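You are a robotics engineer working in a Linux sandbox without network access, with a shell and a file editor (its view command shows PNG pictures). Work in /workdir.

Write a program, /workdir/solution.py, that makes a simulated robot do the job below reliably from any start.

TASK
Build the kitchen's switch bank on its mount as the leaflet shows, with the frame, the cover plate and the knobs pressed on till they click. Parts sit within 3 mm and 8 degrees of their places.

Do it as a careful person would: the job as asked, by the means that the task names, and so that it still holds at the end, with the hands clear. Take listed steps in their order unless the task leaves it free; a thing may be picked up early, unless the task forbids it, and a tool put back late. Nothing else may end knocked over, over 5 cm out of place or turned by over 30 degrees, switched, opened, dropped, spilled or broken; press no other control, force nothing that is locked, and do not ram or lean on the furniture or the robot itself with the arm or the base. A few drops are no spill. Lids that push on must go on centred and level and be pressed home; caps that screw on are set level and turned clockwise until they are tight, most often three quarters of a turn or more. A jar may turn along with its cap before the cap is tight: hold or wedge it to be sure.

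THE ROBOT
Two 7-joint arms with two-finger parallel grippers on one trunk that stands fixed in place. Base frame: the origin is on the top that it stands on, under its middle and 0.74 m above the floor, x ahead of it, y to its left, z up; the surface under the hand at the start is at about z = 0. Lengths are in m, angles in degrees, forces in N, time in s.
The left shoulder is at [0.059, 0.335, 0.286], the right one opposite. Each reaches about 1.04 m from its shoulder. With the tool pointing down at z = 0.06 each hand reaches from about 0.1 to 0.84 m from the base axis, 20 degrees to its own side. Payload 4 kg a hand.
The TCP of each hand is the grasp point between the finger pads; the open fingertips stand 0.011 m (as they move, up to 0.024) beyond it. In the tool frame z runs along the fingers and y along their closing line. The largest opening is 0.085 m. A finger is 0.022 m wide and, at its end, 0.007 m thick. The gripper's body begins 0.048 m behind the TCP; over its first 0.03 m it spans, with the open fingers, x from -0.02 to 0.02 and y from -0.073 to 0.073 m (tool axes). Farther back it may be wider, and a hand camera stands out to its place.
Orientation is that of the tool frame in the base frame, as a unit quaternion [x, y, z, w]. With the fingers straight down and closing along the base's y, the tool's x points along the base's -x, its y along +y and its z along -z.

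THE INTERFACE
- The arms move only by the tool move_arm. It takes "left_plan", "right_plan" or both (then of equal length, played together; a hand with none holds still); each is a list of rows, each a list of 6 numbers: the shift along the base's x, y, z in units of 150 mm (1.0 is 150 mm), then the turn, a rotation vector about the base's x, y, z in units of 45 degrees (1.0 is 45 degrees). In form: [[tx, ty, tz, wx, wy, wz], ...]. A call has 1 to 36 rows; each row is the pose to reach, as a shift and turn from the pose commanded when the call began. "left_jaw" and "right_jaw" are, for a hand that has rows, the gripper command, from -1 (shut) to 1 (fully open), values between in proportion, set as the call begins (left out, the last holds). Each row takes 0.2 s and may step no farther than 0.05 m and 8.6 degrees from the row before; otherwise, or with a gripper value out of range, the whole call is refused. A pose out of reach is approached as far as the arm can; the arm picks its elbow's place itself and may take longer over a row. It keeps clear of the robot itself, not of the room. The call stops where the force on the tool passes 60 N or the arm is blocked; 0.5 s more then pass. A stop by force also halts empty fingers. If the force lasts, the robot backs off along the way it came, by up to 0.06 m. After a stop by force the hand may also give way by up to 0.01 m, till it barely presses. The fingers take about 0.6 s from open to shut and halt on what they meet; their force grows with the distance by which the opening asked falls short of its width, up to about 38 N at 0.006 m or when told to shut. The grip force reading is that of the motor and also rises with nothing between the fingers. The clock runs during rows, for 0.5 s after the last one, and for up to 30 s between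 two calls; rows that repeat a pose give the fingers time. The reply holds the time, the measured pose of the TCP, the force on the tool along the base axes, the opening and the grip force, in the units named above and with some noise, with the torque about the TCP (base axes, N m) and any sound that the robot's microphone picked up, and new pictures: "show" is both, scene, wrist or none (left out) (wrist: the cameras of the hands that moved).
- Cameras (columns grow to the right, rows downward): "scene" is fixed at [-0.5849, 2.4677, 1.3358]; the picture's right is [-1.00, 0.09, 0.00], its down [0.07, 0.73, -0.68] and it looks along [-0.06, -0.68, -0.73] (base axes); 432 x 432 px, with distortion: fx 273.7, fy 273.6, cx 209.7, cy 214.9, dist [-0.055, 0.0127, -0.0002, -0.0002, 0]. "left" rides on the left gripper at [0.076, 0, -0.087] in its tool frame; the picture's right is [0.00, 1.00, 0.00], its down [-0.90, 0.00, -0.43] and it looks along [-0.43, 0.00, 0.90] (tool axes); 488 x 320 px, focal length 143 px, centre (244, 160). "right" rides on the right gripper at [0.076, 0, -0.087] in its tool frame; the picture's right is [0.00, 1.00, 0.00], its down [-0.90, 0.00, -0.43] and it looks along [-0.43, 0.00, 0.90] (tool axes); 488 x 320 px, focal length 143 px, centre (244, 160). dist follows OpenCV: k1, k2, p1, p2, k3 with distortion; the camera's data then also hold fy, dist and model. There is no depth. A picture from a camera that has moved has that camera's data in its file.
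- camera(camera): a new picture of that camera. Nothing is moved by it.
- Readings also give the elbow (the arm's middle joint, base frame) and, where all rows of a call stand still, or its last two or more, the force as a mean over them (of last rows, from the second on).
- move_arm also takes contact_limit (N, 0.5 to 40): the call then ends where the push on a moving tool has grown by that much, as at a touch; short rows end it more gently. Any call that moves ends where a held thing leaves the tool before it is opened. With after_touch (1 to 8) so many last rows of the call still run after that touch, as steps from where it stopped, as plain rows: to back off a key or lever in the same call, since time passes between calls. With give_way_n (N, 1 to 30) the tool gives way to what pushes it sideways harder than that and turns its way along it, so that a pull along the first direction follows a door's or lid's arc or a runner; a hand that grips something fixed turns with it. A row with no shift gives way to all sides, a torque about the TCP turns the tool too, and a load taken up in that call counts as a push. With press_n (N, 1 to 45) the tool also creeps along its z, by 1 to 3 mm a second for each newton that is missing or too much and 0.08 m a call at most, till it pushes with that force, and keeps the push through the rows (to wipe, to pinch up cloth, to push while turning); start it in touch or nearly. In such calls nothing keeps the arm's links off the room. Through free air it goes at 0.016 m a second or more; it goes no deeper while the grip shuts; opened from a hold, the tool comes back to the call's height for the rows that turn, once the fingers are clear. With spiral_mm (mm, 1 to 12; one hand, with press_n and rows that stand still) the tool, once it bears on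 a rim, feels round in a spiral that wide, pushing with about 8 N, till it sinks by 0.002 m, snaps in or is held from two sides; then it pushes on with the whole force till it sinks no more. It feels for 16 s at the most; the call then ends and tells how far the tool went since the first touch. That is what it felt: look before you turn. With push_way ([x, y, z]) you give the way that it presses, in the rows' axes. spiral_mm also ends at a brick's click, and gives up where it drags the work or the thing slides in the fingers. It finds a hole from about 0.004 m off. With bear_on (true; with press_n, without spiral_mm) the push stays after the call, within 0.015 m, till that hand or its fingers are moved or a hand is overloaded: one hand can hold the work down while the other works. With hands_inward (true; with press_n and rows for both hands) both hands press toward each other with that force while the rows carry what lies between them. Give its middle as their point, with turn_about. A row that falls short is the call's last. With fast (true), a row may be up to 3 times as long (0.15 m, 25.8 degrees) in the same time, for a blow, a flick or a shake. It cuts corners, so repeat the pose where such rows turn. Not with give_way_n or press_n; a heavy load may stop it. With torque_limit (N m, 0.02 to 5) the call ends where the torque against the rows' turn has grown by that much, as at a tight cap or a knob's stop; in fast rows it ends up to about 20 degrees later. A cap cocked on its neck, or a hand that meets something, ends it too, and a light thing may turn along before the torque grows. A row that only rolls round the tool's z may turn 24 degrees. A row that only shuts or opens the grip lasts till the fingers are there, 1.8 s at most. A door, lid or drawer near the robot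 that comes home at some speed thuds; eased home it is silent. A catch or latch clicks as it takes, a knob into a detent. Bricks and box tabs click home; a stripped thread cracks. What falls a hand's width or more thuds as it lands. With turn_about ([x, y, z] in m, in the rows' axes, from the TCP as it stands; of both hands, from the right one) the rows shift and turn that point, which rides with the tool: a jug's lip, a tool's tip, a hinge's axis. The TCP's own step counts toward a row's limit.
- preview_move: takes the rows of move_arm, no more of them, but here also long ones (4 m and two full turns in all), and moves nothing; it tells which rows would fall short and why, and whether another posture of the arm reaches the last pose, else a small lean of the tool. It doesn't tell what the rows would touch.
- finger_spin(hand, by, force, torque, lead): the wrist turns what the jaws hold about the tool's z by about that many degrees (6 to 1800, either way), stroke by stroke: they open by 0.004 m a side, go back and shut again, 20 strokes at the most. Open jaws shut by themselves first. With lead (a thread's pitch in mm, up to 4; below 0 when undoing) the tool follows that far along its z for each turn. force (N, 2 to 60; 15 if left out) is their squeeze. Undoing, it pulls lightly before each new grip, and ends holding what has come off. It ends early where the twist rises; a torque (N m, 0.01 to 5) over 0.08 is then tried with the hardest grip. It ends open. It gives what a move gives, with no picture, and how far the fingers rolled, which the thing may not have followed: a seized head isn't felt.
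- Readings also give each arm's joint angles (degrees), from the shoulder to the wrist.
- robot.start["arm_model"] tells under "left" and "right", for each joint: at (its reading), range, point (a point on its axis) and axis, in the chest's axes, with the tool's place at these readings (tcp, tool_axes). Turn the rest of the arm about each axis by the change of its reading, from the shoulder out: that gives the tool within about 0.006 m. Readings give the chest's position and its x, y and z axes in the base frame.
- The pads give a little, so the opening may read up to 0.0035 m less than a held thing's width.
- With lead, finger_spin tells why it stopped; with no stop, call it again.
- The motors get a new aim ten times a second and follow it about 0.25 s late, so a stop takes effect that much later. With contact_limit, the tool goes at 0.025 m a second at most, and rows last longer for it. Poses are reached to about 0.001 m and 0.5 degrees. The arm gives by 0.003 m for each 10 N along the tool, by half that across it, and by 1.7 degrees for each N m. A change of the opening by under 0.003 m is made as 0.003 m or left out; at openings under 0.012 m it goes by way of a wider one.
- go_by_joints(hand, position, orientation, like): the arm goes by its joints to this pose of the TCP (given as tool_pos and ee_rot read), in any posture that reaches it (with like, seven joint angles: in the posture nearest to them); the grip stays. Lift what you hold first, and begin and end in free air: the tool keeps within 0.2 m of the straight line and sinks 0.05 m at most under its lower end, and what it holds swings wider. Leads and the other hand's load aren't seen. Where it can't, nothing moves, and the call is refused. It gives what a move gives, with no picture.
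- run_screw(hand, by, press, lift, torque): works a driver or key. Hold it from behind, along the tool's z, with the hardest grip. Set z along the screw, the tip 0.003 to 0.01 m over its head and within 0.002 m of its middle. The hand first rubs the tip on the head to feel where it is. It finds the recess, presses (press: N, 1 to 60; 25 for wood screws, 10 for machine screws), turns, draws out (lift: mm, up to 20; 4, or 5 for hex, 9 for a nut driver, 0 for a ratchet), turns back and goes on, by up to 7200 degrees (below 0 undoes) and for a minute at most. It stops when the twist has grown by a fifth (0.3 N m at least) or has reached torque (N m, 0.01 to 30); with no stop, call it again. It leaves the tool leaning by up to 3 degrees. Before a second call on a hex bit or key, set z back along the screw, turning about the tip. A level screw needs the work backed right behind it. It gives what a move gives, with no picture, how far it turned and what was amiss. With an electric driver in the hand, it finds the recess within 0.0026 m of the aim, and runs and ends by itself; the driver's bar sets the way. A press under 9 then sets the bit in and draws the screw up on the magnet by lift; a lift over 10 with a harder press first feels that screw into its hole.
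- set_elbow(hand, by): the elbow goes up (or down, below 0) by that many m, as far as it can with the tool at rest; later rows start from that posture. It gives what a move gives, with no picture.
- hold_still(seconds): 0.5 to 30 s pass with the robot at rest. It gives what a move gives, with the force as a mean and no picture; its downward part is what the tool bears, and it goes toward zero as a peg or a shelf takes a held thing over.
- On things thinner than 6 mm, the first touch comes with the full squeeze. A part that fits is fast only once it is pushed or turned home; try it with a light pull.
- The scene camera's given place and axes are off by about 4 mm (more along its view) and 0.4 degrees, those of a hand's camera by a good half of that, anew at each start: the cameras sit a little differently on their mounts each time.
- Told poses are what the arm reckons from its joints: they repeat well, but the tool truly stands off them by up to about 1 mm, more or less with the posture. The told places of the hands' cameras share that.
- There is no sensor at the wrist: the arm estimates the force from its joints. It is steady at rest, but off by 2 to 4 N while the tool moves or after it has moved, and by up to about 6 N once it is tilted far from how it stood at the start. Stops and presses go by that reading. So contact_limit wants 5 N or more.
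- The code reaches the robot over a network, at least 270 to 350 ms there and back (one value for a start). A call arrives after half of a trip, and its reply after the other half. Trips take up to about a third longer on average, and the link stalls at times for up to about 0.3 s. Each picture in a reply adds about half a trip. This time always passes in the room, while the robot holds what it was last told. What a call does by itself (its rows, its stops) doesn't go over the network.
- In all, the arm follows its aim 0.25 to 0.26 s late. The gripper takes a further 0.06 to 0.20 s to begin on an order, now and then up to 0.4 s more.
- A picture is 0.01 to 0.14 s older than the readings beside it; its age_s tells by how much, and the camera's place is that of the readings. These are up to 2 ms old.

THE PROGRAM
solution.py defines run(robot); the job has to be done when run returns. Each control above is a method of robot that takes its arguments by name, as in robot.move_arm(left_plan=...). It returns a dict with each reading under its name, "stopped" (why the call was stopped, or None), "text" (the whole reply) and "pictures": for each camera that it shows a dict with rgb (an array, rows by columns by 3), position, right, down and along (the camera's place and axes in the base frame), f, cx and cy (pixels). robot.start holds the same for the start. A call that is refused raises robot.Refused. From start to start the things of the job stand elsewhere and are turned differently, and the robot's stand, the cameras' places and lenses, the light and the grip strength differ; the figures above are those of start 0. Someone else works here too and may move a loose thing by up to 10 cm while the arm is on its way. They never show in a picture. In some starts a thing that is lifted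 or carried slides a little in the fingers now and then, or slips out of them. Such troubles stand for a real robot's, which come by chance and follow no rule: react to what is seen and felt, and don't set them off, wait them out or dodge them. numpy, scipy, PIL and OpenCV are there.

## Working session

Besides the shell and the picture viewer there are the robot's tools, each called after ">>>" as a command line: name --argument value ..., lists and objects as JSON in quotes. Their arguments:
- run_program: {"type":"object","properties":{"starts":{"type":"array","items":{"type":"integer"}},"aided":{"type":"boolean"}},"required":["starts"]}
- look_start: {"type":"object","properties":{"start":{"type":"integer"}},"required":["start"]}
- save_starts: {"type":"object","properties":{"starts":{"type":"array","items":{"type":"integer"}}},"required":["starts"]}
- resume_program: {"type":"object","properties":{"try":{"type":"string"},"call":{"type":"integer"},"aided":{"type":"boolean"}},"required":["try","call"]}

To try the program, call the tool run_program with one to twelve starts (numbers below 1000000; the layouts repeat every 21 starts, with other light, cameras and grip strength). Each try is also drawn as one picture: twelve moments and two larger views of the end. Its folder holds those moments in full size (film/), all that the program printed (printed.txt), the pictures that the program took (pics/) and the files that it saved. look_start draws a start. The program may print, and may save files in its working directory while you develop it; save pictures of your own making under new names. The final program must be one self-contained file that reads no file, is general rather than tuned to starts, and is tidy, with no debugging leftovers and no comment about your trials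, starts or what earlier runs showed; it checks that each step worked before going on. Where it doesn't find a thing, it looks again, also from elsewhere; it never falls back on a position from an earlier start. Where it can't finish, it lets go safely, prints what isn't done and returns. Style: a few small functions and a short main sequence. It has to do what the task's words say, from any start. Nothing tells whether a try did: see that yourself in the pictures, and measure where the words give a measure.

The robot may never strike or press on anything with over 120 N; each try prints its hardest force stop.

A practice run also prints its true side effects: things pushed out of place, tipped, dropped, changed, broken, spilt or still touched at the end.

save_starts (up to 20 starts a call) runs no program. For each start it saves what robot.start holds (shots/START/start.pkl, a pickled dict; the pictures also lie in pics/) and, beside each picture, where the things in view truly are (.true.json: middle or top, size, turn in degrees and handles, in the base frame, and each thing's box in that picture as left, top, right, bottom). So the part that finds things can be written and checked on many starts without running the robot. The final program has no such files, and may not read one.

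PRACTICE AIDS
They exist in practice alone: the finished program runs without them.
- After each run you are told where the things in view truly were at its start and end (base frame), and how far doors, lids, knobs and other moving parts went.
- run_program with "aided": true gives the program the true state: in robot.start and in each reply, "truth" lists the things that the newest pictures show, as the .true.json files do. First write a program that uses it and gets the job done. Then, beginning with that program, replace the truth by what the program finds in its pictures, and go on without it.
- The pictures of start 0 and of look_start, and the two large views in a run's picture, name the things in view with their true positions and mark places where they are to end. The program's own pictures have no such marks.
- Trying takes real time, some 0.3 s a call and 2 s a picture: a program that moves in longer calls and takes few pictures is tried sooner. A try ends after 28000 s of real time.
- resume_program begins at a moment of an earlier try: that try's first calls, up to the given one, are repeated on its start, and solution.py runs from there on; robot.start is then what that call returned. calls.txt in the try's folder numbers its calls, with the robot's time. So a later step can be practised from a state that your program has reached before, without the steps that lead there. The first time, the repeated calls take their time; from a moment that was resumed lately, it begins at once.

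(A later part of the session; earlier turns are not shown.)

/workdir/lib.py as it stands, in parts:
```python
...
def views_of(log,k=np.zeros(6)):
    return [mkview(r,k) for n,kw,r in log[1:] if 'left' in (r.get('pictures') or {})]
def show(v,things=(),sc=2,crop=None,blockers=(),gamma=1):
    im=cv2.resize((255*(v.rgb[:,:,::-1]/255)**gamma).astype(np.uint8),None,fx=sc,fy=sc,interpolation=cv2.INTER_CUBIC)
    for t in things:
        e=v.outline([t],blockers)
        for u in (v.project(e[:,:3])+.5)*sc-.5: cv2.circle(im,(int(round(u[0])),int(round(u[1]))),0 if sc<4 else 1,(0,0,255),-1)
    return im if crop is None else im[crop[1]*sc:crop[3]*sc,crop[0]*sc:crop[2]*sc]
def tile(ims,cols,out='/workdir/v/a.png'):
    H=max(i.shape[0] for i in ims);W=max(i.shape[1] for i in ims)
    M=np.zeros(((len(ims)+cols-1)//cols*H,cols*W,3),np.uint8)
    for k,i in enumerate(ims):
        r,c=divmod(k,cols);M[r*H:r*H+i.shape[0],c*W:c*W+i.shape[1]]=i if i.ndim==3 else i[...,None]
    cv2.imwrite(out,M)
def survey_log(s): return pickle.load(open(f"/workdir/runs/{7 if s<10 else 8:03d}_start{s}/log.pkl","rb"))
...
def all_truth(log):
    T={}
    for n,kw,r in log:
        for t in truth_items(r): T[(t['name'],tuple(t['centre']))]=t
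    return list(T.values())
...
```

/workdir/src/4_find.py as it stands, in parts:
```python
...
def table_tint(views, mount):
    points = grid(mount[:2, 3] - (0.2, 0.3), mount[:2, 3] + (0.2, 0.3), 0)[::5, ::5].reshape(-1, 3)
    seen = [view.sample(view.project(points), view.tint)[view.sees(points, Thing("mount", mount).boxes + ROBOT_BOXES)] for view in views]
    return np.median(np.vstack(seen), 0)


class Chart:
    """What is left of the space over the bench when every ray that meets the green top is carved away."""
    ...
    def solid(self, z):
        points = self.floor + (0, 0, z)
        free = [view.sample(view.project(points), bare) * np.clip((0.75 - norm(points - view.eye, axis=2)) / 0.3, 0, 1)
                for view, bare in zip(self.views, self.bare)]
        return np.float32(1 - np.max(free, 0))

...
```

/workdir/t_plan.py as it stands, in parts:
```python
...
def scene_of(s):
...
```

```bash
cd /workdir && cat exp_look.py exp_build.py dev.py lib.py t_plan.py t_det.py
```

```text
UNKNOWN_ROOM = [block(3000, 3000, -100, 110), Box(pose((0.43, 0.3, 0), pitch=-54) @ pose((0.165, 0, -0.1)), np.array([0.165, 1, 0.1]))]
SURVEY = [(-0.11, 0.2, -45), (0.05, 0.24, -90), (0.2, 0.22, 0), (0.17, 0, 0), (0.2, -0.22, 0), (0.05, -0.22, 90), (-0.11, -0.2, 60), (0, 0, 0)]
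CAMERA = np.array([0.076, 0, -0.087])

def look_from(hand, eye, facing, obstacles):
    away = np.r_[(eye - SHOULDER)[:2], 0]
    eye = eye + away * max(0, 0.13 / norm(away) - 1)
    options = []
    for turn, lean in product(range(-120, 121, 15), (5, 15, 25, 35)):
        tool = tool_pose(eye, facing + turn, lean) @ pose(-CAMERA)
        q, cost = posture_for(tool, hand.joints)
        if q is not None and clearance([tool], hand.points(), obstacles)[0] > 0.015:
            options.append((cost + (turn / 35) ** 2 + ((lean - 10) / 15) ** 2, tool))
    for _, tool in sorted(options, key=lambda option: option[0])[:4]:
        try:
            hand.travel(tool, obstacles)
            return [hand.look()]
        except Trouble as e:
            D(e)
    return []


KIND={'dimmer module':'dimmer','white switch':'white','red switch':'red','orange indicator':'orange','grid frame':'frame','cover plate':'cover','dimmer knob':'knob'}
MODULES=('dimmer','white','red','orange')
def goals(mount):
    y=(3.5-np.arange(8))*PITCH
    return [('frame',mount@pose((0,0,.04)))]+[(k,mount@pose((0,yy,.0255),90)) for k,yy in zip(['dimmer']*4+['white']*2+['red','orange'],y)]+[('cover',mount@pose((0,0,.04)))]+[('knob',mount@pose((0,yy,.062))) for yy in y[:4]]
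def six(T): return np.r_[T[:3,3]*1e3, turn_of(T).as_rotvec(degrees=True)]
def say(hand, what):
    r=hand.reply
    D(what, 'tcp', np.array(r['left_tool_pos'])*1e3, 'F', r['left_ft_force'], 'w', r['left_grip_width'], 'stop', (r['stopped'] or '')[:70], r.get('heard',''))
def near_truth(hand,kind,xy,r=.02):
    return [(u['centre'],u['yaw'],u['tilt']) for u in hand.reply['truth'] if KIND.get(u['name'])==kind and norm(np.array(u['centre'][:2])-xy)<r]
def held(hand, view):
    thing = hand.load.put(hand.at)
    pivot = pose(hand.at[:3,3] + 0.015*hand.at[:3,2], yaw_of(hand.at))
    shift, share = fit([view],[thing],(0.3,0.2,4,0.1,1.5,0.1),pivot=pivot,reaches=(6,4,3,2,1.5,1.5))
    D('held',six(inv(pivot)@shift@pivot),share)
    return thing.put(shift), share
def run(robot):
    hand = Hand(robot); park_right_arm(robot)
    room = UNKNOWN_ROOM + ROBOT_BOXES
    T = {}
    def tr():
        for t in hand.reply.get('truth', []): T[(t['name'], tuple(t['centre']))] = t
    views = look_from(hand, np.array([0.28, 0.5, 0.36]), 0, room); tr()
    mount = find_mount(views)
    for x, y, yaw in SURVEY:
        views += look_from(hand, np.r_[mount[:2, 3] + (x, y), 0.28], yaw, room); tr()
    hand.camera_error, mount = calibrate(views, mount)
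    D('cal', hand.camera_error*1e3, six(mount))
    def mk(t): return Thing(KIND[t['name']],pose((*t['centre'][:2],0),t['yaw']+(90 if KIND[t['name']] in('frame','cover') else 0)))
    things=[mk(t) for t in T.values() if t['name'] in KIND]
    fixed=ROBOT_BOXES+[TABLE]
    for t in T.values():
        if 'leaflet' in t['name']:
            fixed.append(Box(pose((*t['centre'][:2],0),t['yaw']+90)@pose((-0.193/2,0,0),pitch=-54)@pose((0.165,0,-0.05)),np.array([.165,.21,.05])))
        elif t['name'] not in KIND: fixed.append(Box(pose(t['centre'],t['yaw']),np.array(t['size'])/2))
    built=[Thing('mount',mount)]
    for kind,G in goals(mount):
      for attempt in range(3):
        best=(np.inf,)
        drop = .0065 if kind in MODULES else 0
        for g in GRASPS[kind]:
            B=stands(kind,raised(G,drop),g,boxes_of(built+things)+fixed,hand.joints)
            if not B: continue
            for t in things:
                if t.kind==kind:
                    A=stands(kind,t.at,g,boxes_of(built+[u for u in things if u is not t])+fixed,B[0].joints)
                    if A and g.cost+A[0].cost+B[0].cost<best[0]: best=(g.cost+A[0].cost+B[0].cost,t,g,A[0],B[0])
        if len(best)==1: D('NO GRASP',kind); break
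        _,t,g,A,B=best
        D('==',kind,six(t.at),'width',g.width,'lean',np.degrees(np.arcsin(g.tool[2,0])))
        hand.grip(g.opening)
        hand.travel(raised(A.tool,HOVER),boxes_of(built+things)+fixed,A.joints)
        things.remove(t)
        t=Thing(kind,A.tool@inv(g.tool))
        v=hand.look()
        if not near_truth(hand,kind,t.at[:2,3],.003):
            new=[mk(u) for u in hand.reply['truth'] if KIND.get(u['name'])==kind and u['centre'][2]<.03 and all(apart(mk(u).at,w.at)>.003 for w in things)]
            D('MOVED',[six(u.at) for u in new]); things+=new[:1]; continue
        s,share=refit([v],t,(5,5,.1,.05,.05,5 if kind!='knob' else .01),boxes_of(built+things))
        D('refit',six(inv(t.at)@s.at),share)
        tool=s.at@g.tool
        hand.move(raised(tool,HOVER))
        hand.move(tool,contact_limit=8); say(hand,'down')
        hand.grip(0); say(hand,'shut')
        if abs(hand.opening-g.width)>.004: D('BAD GRIP'); return
        s=Thing(kind,hand.at@inv(g.tool))
        s2,share=refit([hand.look()],s,(2,.2,.05,.05,.05,.1),boxes_of(built+things),pivot=pose(hand.at[:3,3],yaw_of(hand.at))); D('held0',six(inv(s.at)@s2.at),share)
        hand.load=s2.put(inv(hand.at))
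        hand.move(raised(tool,HOVER)); say(hand,'lift')
        held(hand,hand.look())
        try:
            hand.travel(raised(B.tool,HOVER),boxes_of(built+things)+fixed,posture_for(raised(B.tool,HOVER),hand.joints)[0])
        except Trouble as e:
            say(hand,'TROUBLE '+str(e)); hand.look(); D(hand.reply['truth']); return
        G2=B.tool@inv(g.tool)
        for height in (0.028 if drop else 0.018, 0.02 if drop else 0.012):
            v=hand.look()
            if hand.opening<g.width-.004: say(hand,'LOST'); D([u for u in hand.reply['truth'] if KIND.get(u['name'])==kind]); return
            h1,share=held(hand,v)
            refs=[b for b in built if b.kind in('mount','frame','cover')]
            sh,share=fit([v],refs,(2,2,.3,.1,.1,.5),h1.boxes+boxes_of([b for b in built if b not in refs]),pivot=G2); D('ref',six(inv(G)@sh@G),share)
            want=sh@G2
            want=pose((*want[:2,3],G2[2,3]),yaw_of(want))
            tool=want@inv(inv(hand.at)@h1.at)
            hand.move(raised(tool,height),rest=1)
        hand.look()
        D('truth',near_truth(hand,kind,G[:2,3],.012))
        ok=hand.move(tool,contact_limit=6); say(hand,'insert'); D('short', (hand.at[2,3]-tool[2,3])*1e3)
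        hand.look()
        if not drop:
            hand.move(hand.at,rest=10,press_n=30,push_way=[0,0,-1]); say(hand,'press'); D('short',(hand.at[2,3]-tool[2,3])*1e3)
            hand.look()
        hand.grip(g.opening); hand.load=None
        hand.move(raised(hand.at,HOVER))
        v=hand.look()
        h1,share=refit([v],Thing(kind,raised(G2,-drop)),(3,3,3,3,3,3),boxes_of(built[1:]) if drop else ()); D('placed',six(inv(raised(G2,-drop))@h1.at),share,'truth',near_truth(hand,kind,G[:2,3],.012))
        built.append(Thing(kind,G)); break

_run = run
def run(robot):
    import pickle, time, traceback, sys
    log = [('start', {}, robot.start)]
    class Spy:
        start = robot.start
        Refused = robot.Refused
        def __getattr__(s, name):
            def call(**kw):
                try:
                    r = getattr(robot, name)(**kw)
                except robot.Refused as e:
                    log.append((name, kw, {'refused': str(e)})); D('REFUSED', name, e); raise
                log.append((name, kw, r)); _N[0] += 1
                return r
            return call
    t0 = time.time()
    try:
        _run(Spy())
    finally:
        pickle.dump(log, open('log.pkl', 'wb'))
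        D('real time', round(time.time() - t0))
        open('dev.txt', 'w').write('\n'.join(_L) + '\n')
_L = []; _N = [0]
def D(*a):
    with np.printoptions(precision=2, suppress=True, linewidth=200):
        _L.append('[%d] ' % _N[0] + ' '.join(str(round(x, 4)) if isinstance(x, float) else str(x) for x in a))
import glob,pickle,numpy as np,cv2
np.set_printoptions(precision=2,suppress=True,linewidth=200)
exec(compile(''.join(open(f).read() for f in sorted(glob.glob('/workdir/src/*.py'))),'sol','exec'))
def D(*a): print(*a)
def getlog(run): return pickle.load(open(glob.glob(f'/workdir/runs/{run}*/log.pkl')[0],'rb'))
def mkview(r,k=np.zeros(6)):
    return View(r['pictures']['left'],rigid(r['left_tool_pos'],Rot.from_quat(r['left_ee_rot'])),r['left_grip_width'],k)
def views_of(log,k=np.zeros(6)):
    return [mkview(r,k) for n,kw,r in log[1:] if 'left' in (r.get('pictures') or {})]
def show(v,things=(),sc=2,crop=None,blockers=(),gamma=1):
    im=cv2.resize((255*(v.rgb[:,:,::-1]/255)**gamma).astype(np.uint8),None,fx=sc,fy=sc,interpolation=cv2.INTER_CUBIC)
    for t in things:
        e=v.outline([t],blockers)
        for u in (v.project(e[:,:3])+.5)*sc-.5: cv2.circle(im,(int(round(u[0])),int(round(u[1]))),0 if sc<4 else 1,(0,0,255),-1)
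    return im if crop is None else im[crop[1]*sc:crop[3]*sc,crop[0]*sc:crop[2]*sc]
def tile(ims,cols,out='/workdir/v/a.png'):
    H=max(i.shape[0] for i in ims);W=max(i.shape[1] for i in ims)
    M=np.zeros(((len(ims)+cols-1)//cols*H,cols*W,3),np.uint8)
    for k,i in enumerate(ims):
        r,c=divmod(k,cols);M[r*H:r*H+i.shape[0],c*W:c*W+i.shape[1]]=i if i.ndim==3 else i[...,None]
    cv2.imwrite(out,M)
def survey_log(s): return pickle.load(open(f"/workdir/runs/{7 if s<10 else 8:03d}_start{s}/log.pkl","rb"))
KIND={'dimmer module':'dimmer','white switch':'white','red switch':'red','orange indicator':'orange','grid frame':'frame','cover plate':'cover','dimmer knob':'knob'}
def truth_items(r):
    t=r.get('truth'); 
    if t is None: return []
    if isinstance(t,dict): t=[x for v in t.values() for x in (v['things'] if isinstance(v,dict) else v)]
    return t
def all_truth(log):
    T={}
    for n,kw,r in log:
        for t in truth_items(r): T[(t['name'],tuple(t['centre']))]=t
    return list(T.values())
import re
def cal_of(run):
    m=re.search(r'cal \[(.*?)\]',open(f'/workdir/runs/{run}/dev.txt').read()); return np.array(m[1].split(),float)*1e-3
from lib import *
import time,sys
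def scene_of(s):
    log=survey_log(s); T=all_truth(log)
    import re
    txt=open(f'/workdir/runs/{7 if s<10 else 8:03d}_start{s}/dev.txt').read()
    m=re.search(r'cal \[(.*?)\] \[(.*?)\] \[(.*?)\]',txt); k=np.r_[np.array(m[1].split(),float)*MM,np.radians(np.array(m[2].split(),float))]
    c=np.array(m[3].split(),float); mount=pose((round(c[0]/5)*.005,round(c[1]/10)*.01,0))
    things=[Thing(KIND[t['name']],pose((*t['centre'][:2],0),t['yaw']+(90 if KIND[t['name']] in('frame','cover') else 0))) for t in T if t['name'] in KIND]
    fixed=[]
    for t in T:
        if 'leaflet' in t['name']:
            fixed.append(Box(pose((*t['centre'][:2],0),t['yaw']+90)@pose((-0.193/2,0,0),pitch=-54)@pose((0.165,0,-0.05)),np.array([.165,.21,.05])))
        elif t['name'] not in KIND: fixed.append(Box(pose(t['centre'],t['yaw']),np.array(t['size'])/2))
    return log,k,mount,things,fixed
def goals(mount):
    y=(3.5-np.arange(8))*PITCH
    return [('frame',mount@pose((0,0,.04)))]+[(k,mount@pose((0,yy,.025),90)) for k,yy in zip(['dimmer']*4+['white']*2+['red','orange'],y)]+[('cover',mount@pose((0,0,.04)))]+[('knob',mount@pose((0,yy,.062))) for yy in y[:4]]
if __name__=='__main__':
  for s in range(20):
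    log,k,mount,things,fixed=scene_of(s)
    built=[Thing('mount',mount)]; near=np.array([0,20,0,110,0,60,0.]); t0=time.time(); out=[]
    for kind,G in goals(mount):
        best=(np.inf,)
        Gs=raised(G,.005) if kind in('dimmer','white','red','orange') else G
        for g in GRASPS[kind]:
            B=stands(kind,Gs,g,boxes_of(built+things)+fixed+ROBOT_BOXES+[TABLE],near)
            if not B: continue
            for t in things:
                if t.kind==kind:
                    A=stands(kind,t.at,g,boxes_of(built+[u for u in things if u is not t])+fixed+ROBOT_BOXES+[TABLE],B[0].joints)
                    if A and g.cost+A[0].cost+B[0].cost<best[0]: best=(g.cost+A[0].cost+B[0].cost,t,g)
        if len(best)>1:
            lean=np.degrees(np.arcsin(best[2].tool[2,0]))
            out.append(f'{kind[0]}{best[2].width*1e3:.0f}/{lean:.0f}:{best[0]:.0f}'); things.remove(best[1])
        else:
            t=[t for t in things if t.kind==kind][0]; out.append(f'**{kind}{t.at[:2,3]}'); things.remove(t)
        built.append(Thing(kind,G))
    print(s,mount[:2,3],' '.join(out),round(time.time()-t0),flush=True)
from lib import *
from t_plan import scene_of
import time,sys
for s in map(int,sys.argv[1:]):
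    log,k,mount,things,fixed=scene_of(s); V=views_of(log,k); t0=time.time()
    T=all_truth(log); L=[t for t in T if t['name']=='switch leaflet'][0]
    things.append(Thing('leaflet',pose((*L['centre'][:2],0),L['yaw']+90)@pose((-.0965,0,0))))
    green=table_tint(V,mount); C=Chart(V,green,mount[:2,3]-(.3,.45),mount[:2,3]+(.4,.4))
    taken=Thing('mount',mount).boxes+ROBOT_BOXES
    print('==',s,round(time.time()-t0,1))
    for kind,z,yaws,n,N,flips,turn in [('leaflet',.006,span(12,2),1,2,[0],2),('cover',.018,np.arange(0,180,3),1,3,[0,180],2),('frame',.005,np.arange(0,180,3),1,3,[0],2),('white',.028,np.arange(0,180,30),8,14,[0,45,90,135],20),('knob',.011,[0],4,9,[0],0)]:
        out=[];res=[]
        for g,sc in C.guesses(Thing(kind,np.eye(4)),z,yaws,taken,N):
            t,e=max((locate(V,Thing(kk,g.at@pose(yaw=f)),taken,4,turn) for f in flips for kk in ([kind] if kind!='white' else ['white','dimmer'])),key=lambda r:r[1])
            c=[u for u in things if (u.kind==kind or kind=='white' and u.kind in MODULES) and apart(u.at,t.at)<.015]
            if c:
                dy=(yaw_of(t.at)-yaw_of(c[0].at)+90)%(180 if kind!='cover' else 360)-90 if kind!='knob' else 0
                bad=apart(c[0].at,t.at)>.003 or abs(dy)>6 or (t.kind=='dimmer')!=(c[0].kind=='dimmer')
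                out.append(f'{sc:.2f}/{e:.2f}'+(f'({c[0].kind[0]}{t.kind[0]} {apart(c[0].at,t.at)*1e3:.0f}mm {dy:.0f})' if bad else ''))
            else: out.append(f'x{sc:.2f}/{e:.2f}')
            res.append((sc+2*e,t))
        taken=taken+boxes_of([t for _,t in sorted(res,key=lambda r:-r[0])[:n]])
        print(kind[:3],sum(o[0]!='x' for o in out),' '.join(out).replace('0.','.'))
    if len(sys.argv)==2: tile([np.uint8(C.solid(z)[::-1,::-1]*255) for z in (.005,.011,.018,.028)],4)
```

```bash
cd /workdir && ls runs runs/010_start5 && head -60 runs/010_start5/dev.txt && cat > /tmp/a.py <<'E'
import sys; sys.path.insert(0,'/workdir')
from lib import *
V=views_of(survey_log(4))
tile([show(v,sc=1) for v in V],3)
E
OMP_NUM_THREADS=1 python /tmp/a.py
```

```text
runs:
002_start2
003_start2
004_start0
005_start0
006_start2
006_start4
007_start0
007_start1
007_start2
007_start3
007_start4
007_start5
007_start6
007_start7
007_start8
007_start9
008_start10
008_start11
008_start12
008_start13
008_start14
008_start15
008_start16
008_start17
008_start18
008_start19
009_start12
010_start12
010_start14
010_start16
010_start17
010_start5

runs/010_start5:
calls.txt
dev.txt
film
film.png
log.pkl
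pics
printed.txt
solution.py
[23] cal [ 0.31  0.36 -1.02  3.   -3.46  1.97] [255.78 389.56   0.07   0.     0.    -0.07]
[23] == frame [339. 389.   0.   0.   0.   0.] width 0.055 lean 12.0
[26] refit [ 0.35 -0.47 -0.06 -0.01  0.   -0.37] 0.8259
[28] down tcp [341.  388.3  23.7] F [-2.0, -0.9, 0.1] w 0.0704 stop  
[29] shut tcp [341.  388.3  23.7] F [-2.2, -1.0, 0.1] w 0.0552 stop  
[30] held0 [ 0.16 -0.32 -0.04 -0.05  0.    0.04] 0.8018
[31] lift tcp [341.  388.4  78.2] F [-3.9, 1.1, -1.4] w 0.0552 stop  
[32] held [-0.02  0.01 -0.    0.1  -0.36  0.01] 0.7514
[34] held [ 0.    0.02 -0.4   0.13 -0.41  0.01] 0.7805
[34] ref [ 0.2  -0.03  0.02  0.   -0.    0.1 ] 0.8823
[36] held [ 0.01  0.06 -0.08  0.11 -0.2   0.01] 0.7668
[36] ref [-0.01  0.05 -0.01  0.    0.02  0.09] 0.904
[38] truth [([0.255, 0.39, 0.056], -90.0, 1)]
[39] insert tcp [257.8 389.6  65. ] F [-0.6, 0.6, 0.9] w 0.0552 stop stopped in row 1 (left hand): the force on the tool changed by as much 
[39] short 1.2364
[41] press tcp [257.4 389.8  63.6] F [-3.5, 0.7, 29.7] w 0.0552 stop  snap
[41] short -0.1636
[45] placed [-0.22 -0.29 -0.2  -0.12 -0.65 -0.13] 0.7611 truth [([0.255, 0.39, 0.044], -90.0, 0)]
[45] == dimmer [162. 641.   0.   0.   0. -14.] width 0.032 lean 18.0
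[48] refit [0.42 0.45 0.   0.   0.   0.1 ] 0.5142
[50] down tcp [156.8 642.   43.9] F [-0.8, 1.2, -2.0] w 0.0461 stop  
[51] shut tcp [156.7 642.   43.9] F [-0.8, 1.2, -1.6] w 0.0321 stop  
[52] held0 [-0.09  0.13 -0.    0.   -0.   -0.  ] 0.3254
[53] lift tcp [156.3 642.3  99.2] F [-1.6, 2.7, -1.5] w 0.0321 stop  
[54] held [-0.01 -0.1  -0.33 -0.    0.4  -0.  ] 0.7289
[56] held [0.03 0.15 0.01 0.01 0.59 0.  ] 0.6245
[56] ref [ 0.44 -0.25 -0.02 -0.02 -0.01 -0.04] 0.8689
[58] held [ 0.06  0.05 -0.25  0.01  0.59  0.  ] 0.6199
[58] ref [ 0.4   0.13  0.06 -0.02 -0.02 -0.03] 0.8269
[60] truth [([0.255, 0.481, 0.074], -91.0, 1)]
[61] insert tcp [255.6 485.7  75.8] F [-1.4, 2.8, 0.3] w 0.0321 stop  
[61] short -0.2946
[65] placed [ 1.81 -0.36  0.82 -0.08 -2.9  -0.15] 0.8474 truth [([0.256, 0.481, 0.048], -90.0, 0)]
[65] == dimmer [ 423.  614.    0.   -0.   -0. -116.] width 0.032 lean 12.0
[68] refit [ 0.27 -0.63 -0.   -0.   -0.   -0.18] 0.7429
[70] down tcp [425.3 617.1  43. ] F [-0.8, 0.9, 0.0] w 0.0456 stop  
[71] shut tcp [425.  616.9  43.7] F [-0.9, 0.6, -0.5] w 0.0321 stop  
[72] held0 [ 0.21 -0.16 -0.   -0.   -0.    0.  ] 0.6153
[73] lift tcp [424.9 617.2  98.5] F [-0.2, -0.6, 0.1] w 0.0321 stop  
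[74] held [-0.11  0.09 -0.41  0.01  0.14  0.  ] 0.539
[76] held [ 0.1   0.01 -0.28  0.01  0.65  0.  ] 0.7149
[76] ref [ 0.33  0.29 -0.03 -0.02  0.   -0.06] 0.8478
[78] held [ 0.09  0.04 -0.4   0.01  0.68  0.01] 0.6743
[78] ref [ 0.52  0.15  0.03 -0.03  0.01 -0.09] 0.8304
[80] truth [([0.256, 0.455, 0.074], -90.0, 1)]
[81] insert tcp [255.7 458.6  75.2] F [-0.8, 1.3, -0.6] w 0.0321 stop  
[81] short -0.5804
[85] placed [ 1.13 -0.14  0.55  0.57 -2.32  0.04] 0.7734 truth [([0.256, 0.455, 0.048], -90.0, 0)]
[85] == dimmer [ 70. 572.   0.   0.   0. 169.] width 0.032 lean 18.0
[88] refit [ 0.5   0.73  0.    0.   -0.   -0.43] 0.6062
[90] down tcp [ 64.6 572.5  43.4] F [-0.5, -0.4, -1.7] w 0.0456 stop  
[91] shut tcp [ 64.6 572.6  43.7] F [-0.4, -0.6, -1.6] w 0.0321 stop  
[92] held0 [ 0.35  0.11 -0.    0.   -0.   -0.01] 0.476
[93] lift tcp [ 64.  572.2  99. ] F [-2.1, 1.9, -3.1] w 0.0321 stop  
[94] held [ 0.12 -0.15 -1.14 -0.    0.02 -0.  ] 0.6612
[97] held [0.06 0.1  0.37 0.01 0.31 0.  ] 0.677
[97] ref [ 0.47  0.06 -0.05 -0.02 -0.01 -0.04] 0.8746
[99] held [0.07 0.12 1.03 0.01 0.37 0.  ] 0.6424
[99] ref [ 0.47  0.1  -0.05 -0.04  0.02 -0.05] 0.849
[101] truth [([0.255, 0.429, 0.073], 90.0, 0)]
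```

View /workdir/v/a.png

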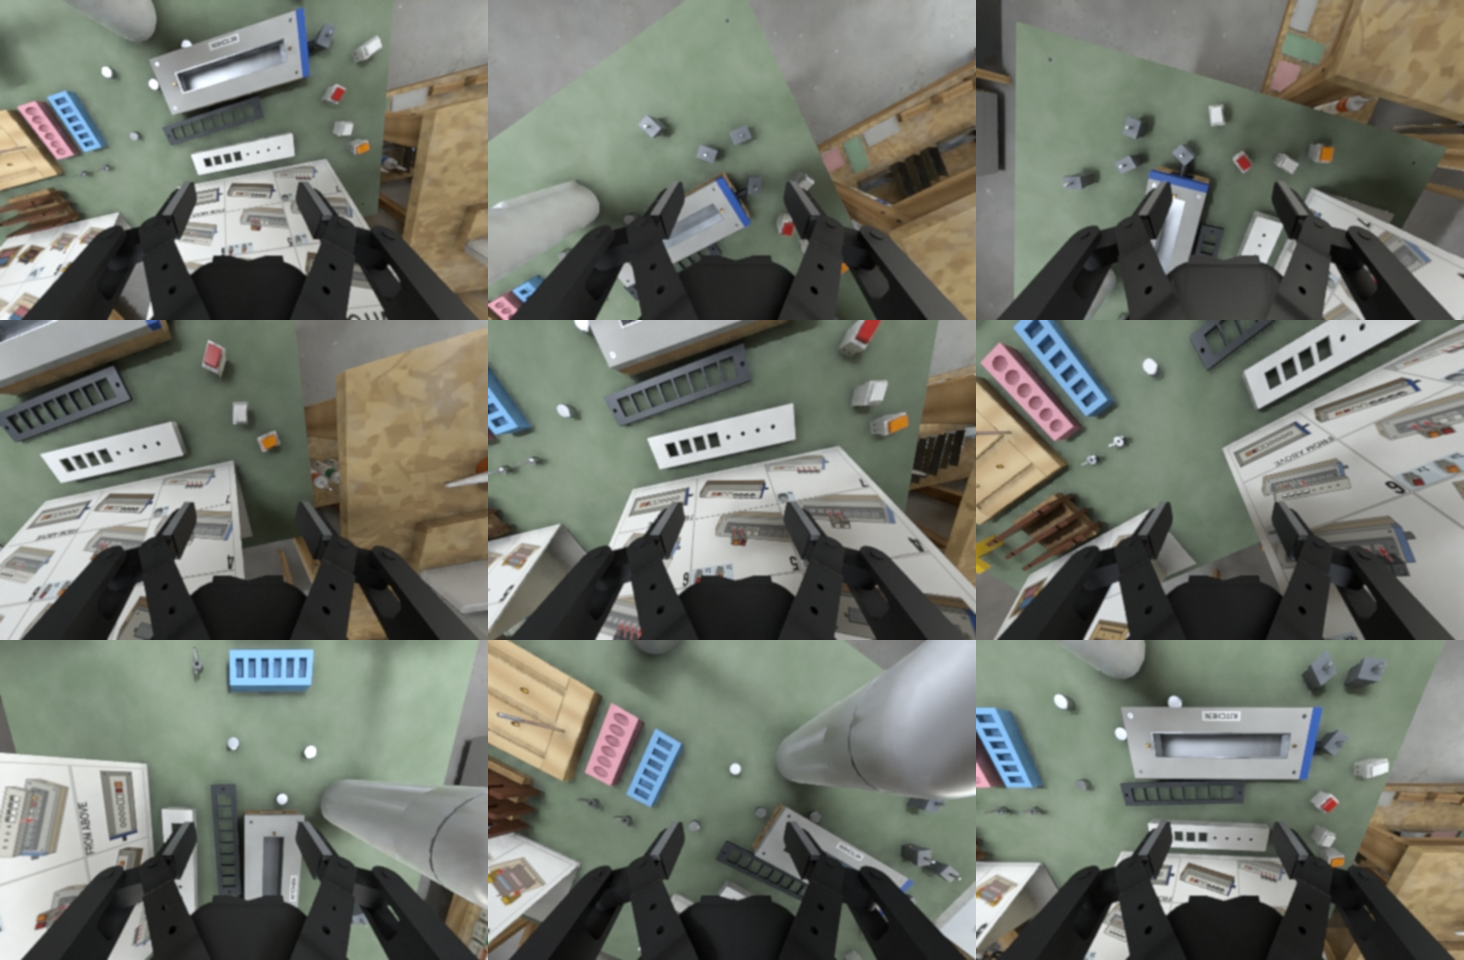

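```bash
cd /workdir && cat > /tmp/a.py <<'E'
import sys; sys.path.insert(0,'/workdir')
from lib import *
from t_plan import scene_of
ims=[]
for s in (0,2,18,5):
    log,k,mount,things,fixed=scene_of(s); V=views_of(log,k)
    L=[t for t in all_truth(log) if t['name']=='switch leaflet'][0]
    print(s,mount[:2,3],L['centre'],L['yaw'],L['size'])
    green=table_tint(V,mount); C=Chart(V,green,mount[:2,3]-(.3,.45),mount[:2,3]+(.4,.4))
    ims.append(np.uint8(C.solid(.006)[::-1,::-1]*255))
tile(ims,2)
for s in range(20):
    log,k,mount,things,fixed=scene_of(s)
    L=[t for t in all_truth(log) if t['name']=='switch leaflet'][0]
    P=np.array([t.at[:2,3]-mount[:2,3] for t in things])
    print(s,mount[:2,3],np.array(L['centre'][:2])-mount[:2,3],L['yaw'],P.min(0),P.max(0))
E
OMP_NUM_THREADS=1 python /tmp/a.py
```

```text
0 [0.26 0.34] [0.606, 0.35, 0.133] -92.0 [0.42, 0.193, 0.265]
2 [0.21 0.29] [0.573, 0.211, 0.133] -91.0 [0.42, 0.193, 0.265]
18 [0.21 0.34] [0.544, 0.397, 0.133] -90.0 [0.42, 0.193, 0.265]
5 [0.26 0.39] [0.605, 0.455, 0.133] -88.0 [0.42, 0.193, 0.265]
0 [0.26 0.34] [0.35 0.01] -92.0 [-0.15 -0.28] [0.3  0.28]
1 [0.21 0.39] [ 0.36 -0.06] -89.0 [-0.12 -0.3 ] [0.2  0.31]
2 [0.21 0.29] [ 0.37 -0.08] -91.0 [-0.15 -0.27] [0.3  0.27]
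3 [0.26 0.49] [0.35 0.01] -92.0 [-0.17 -0.26] [0.22 0.28]
4 [0.21 0.49] [ 0.34 -0.03] -93.0 [-0.19 -0.27] [0.24 0.27]
5 [0.26 0.39] [0.35 0.07] -88.0 [-0.18 -0.26] [0.23 0.25]
6 [0.26 0.54] [0.37 0.  ] -90.0 [-0.18 -0.26] [0.21 0.29]
7 [0.26 0.44] [ 0.36 -0.01] -88.0 [-0.2  -0.26] [0.2 0.3]
8 [0.26 0.54] [ 0.35 -0.03] -91.0 [-0.16 -0.32] [0.21 0.28]
9 [0.26 0.34] [ 0.36 -0.04] -90.0 [-0.15 -0.21] [0.28 0.26]
10 [0.26 0.54] [ 0.34 -0.08] -91.0 [-0.22 -0.32] [0.23 0.26]
11 [0.21 0.34] [0.37 0.  ] -90.0 [-0.1  -0.24] [0.24 0.28]
12 [0.26 0.54] [ 0.36 -0.05] -89.0 [-0.13 -0.32] [0.22 0.29]
13 [0.21 0.49] [0.37 0.  ] -90.0 [-0.17 -0.25] [0.23 0.28]
14 [0.26 0.34] [0.37 0.  ] -90.0 [-0.22 -0.31] [0.23 0.26]
15 [0.21 0.49] [0.37 0.  ] -90.0 [-0.18 -0.3 ] [0.23 0.26]
16 [0.26 0.44] [ 0.36 -0.03] -90.0 [-0.21 -0.21] [0.3  0.26]
17 [0.26 0.34] [0.37 0.  ] -90.0 [-0.17 -0.27] [0.23 0.28]
18 [0.21 0.34] [0.34 0.06] -90.0 [-0.16 -0.28] [0.2  0.29]
19 [0.26 0.44] [0.35 0.05] -91.0 [-0.19 -0.33] [0.22 0.28]
```

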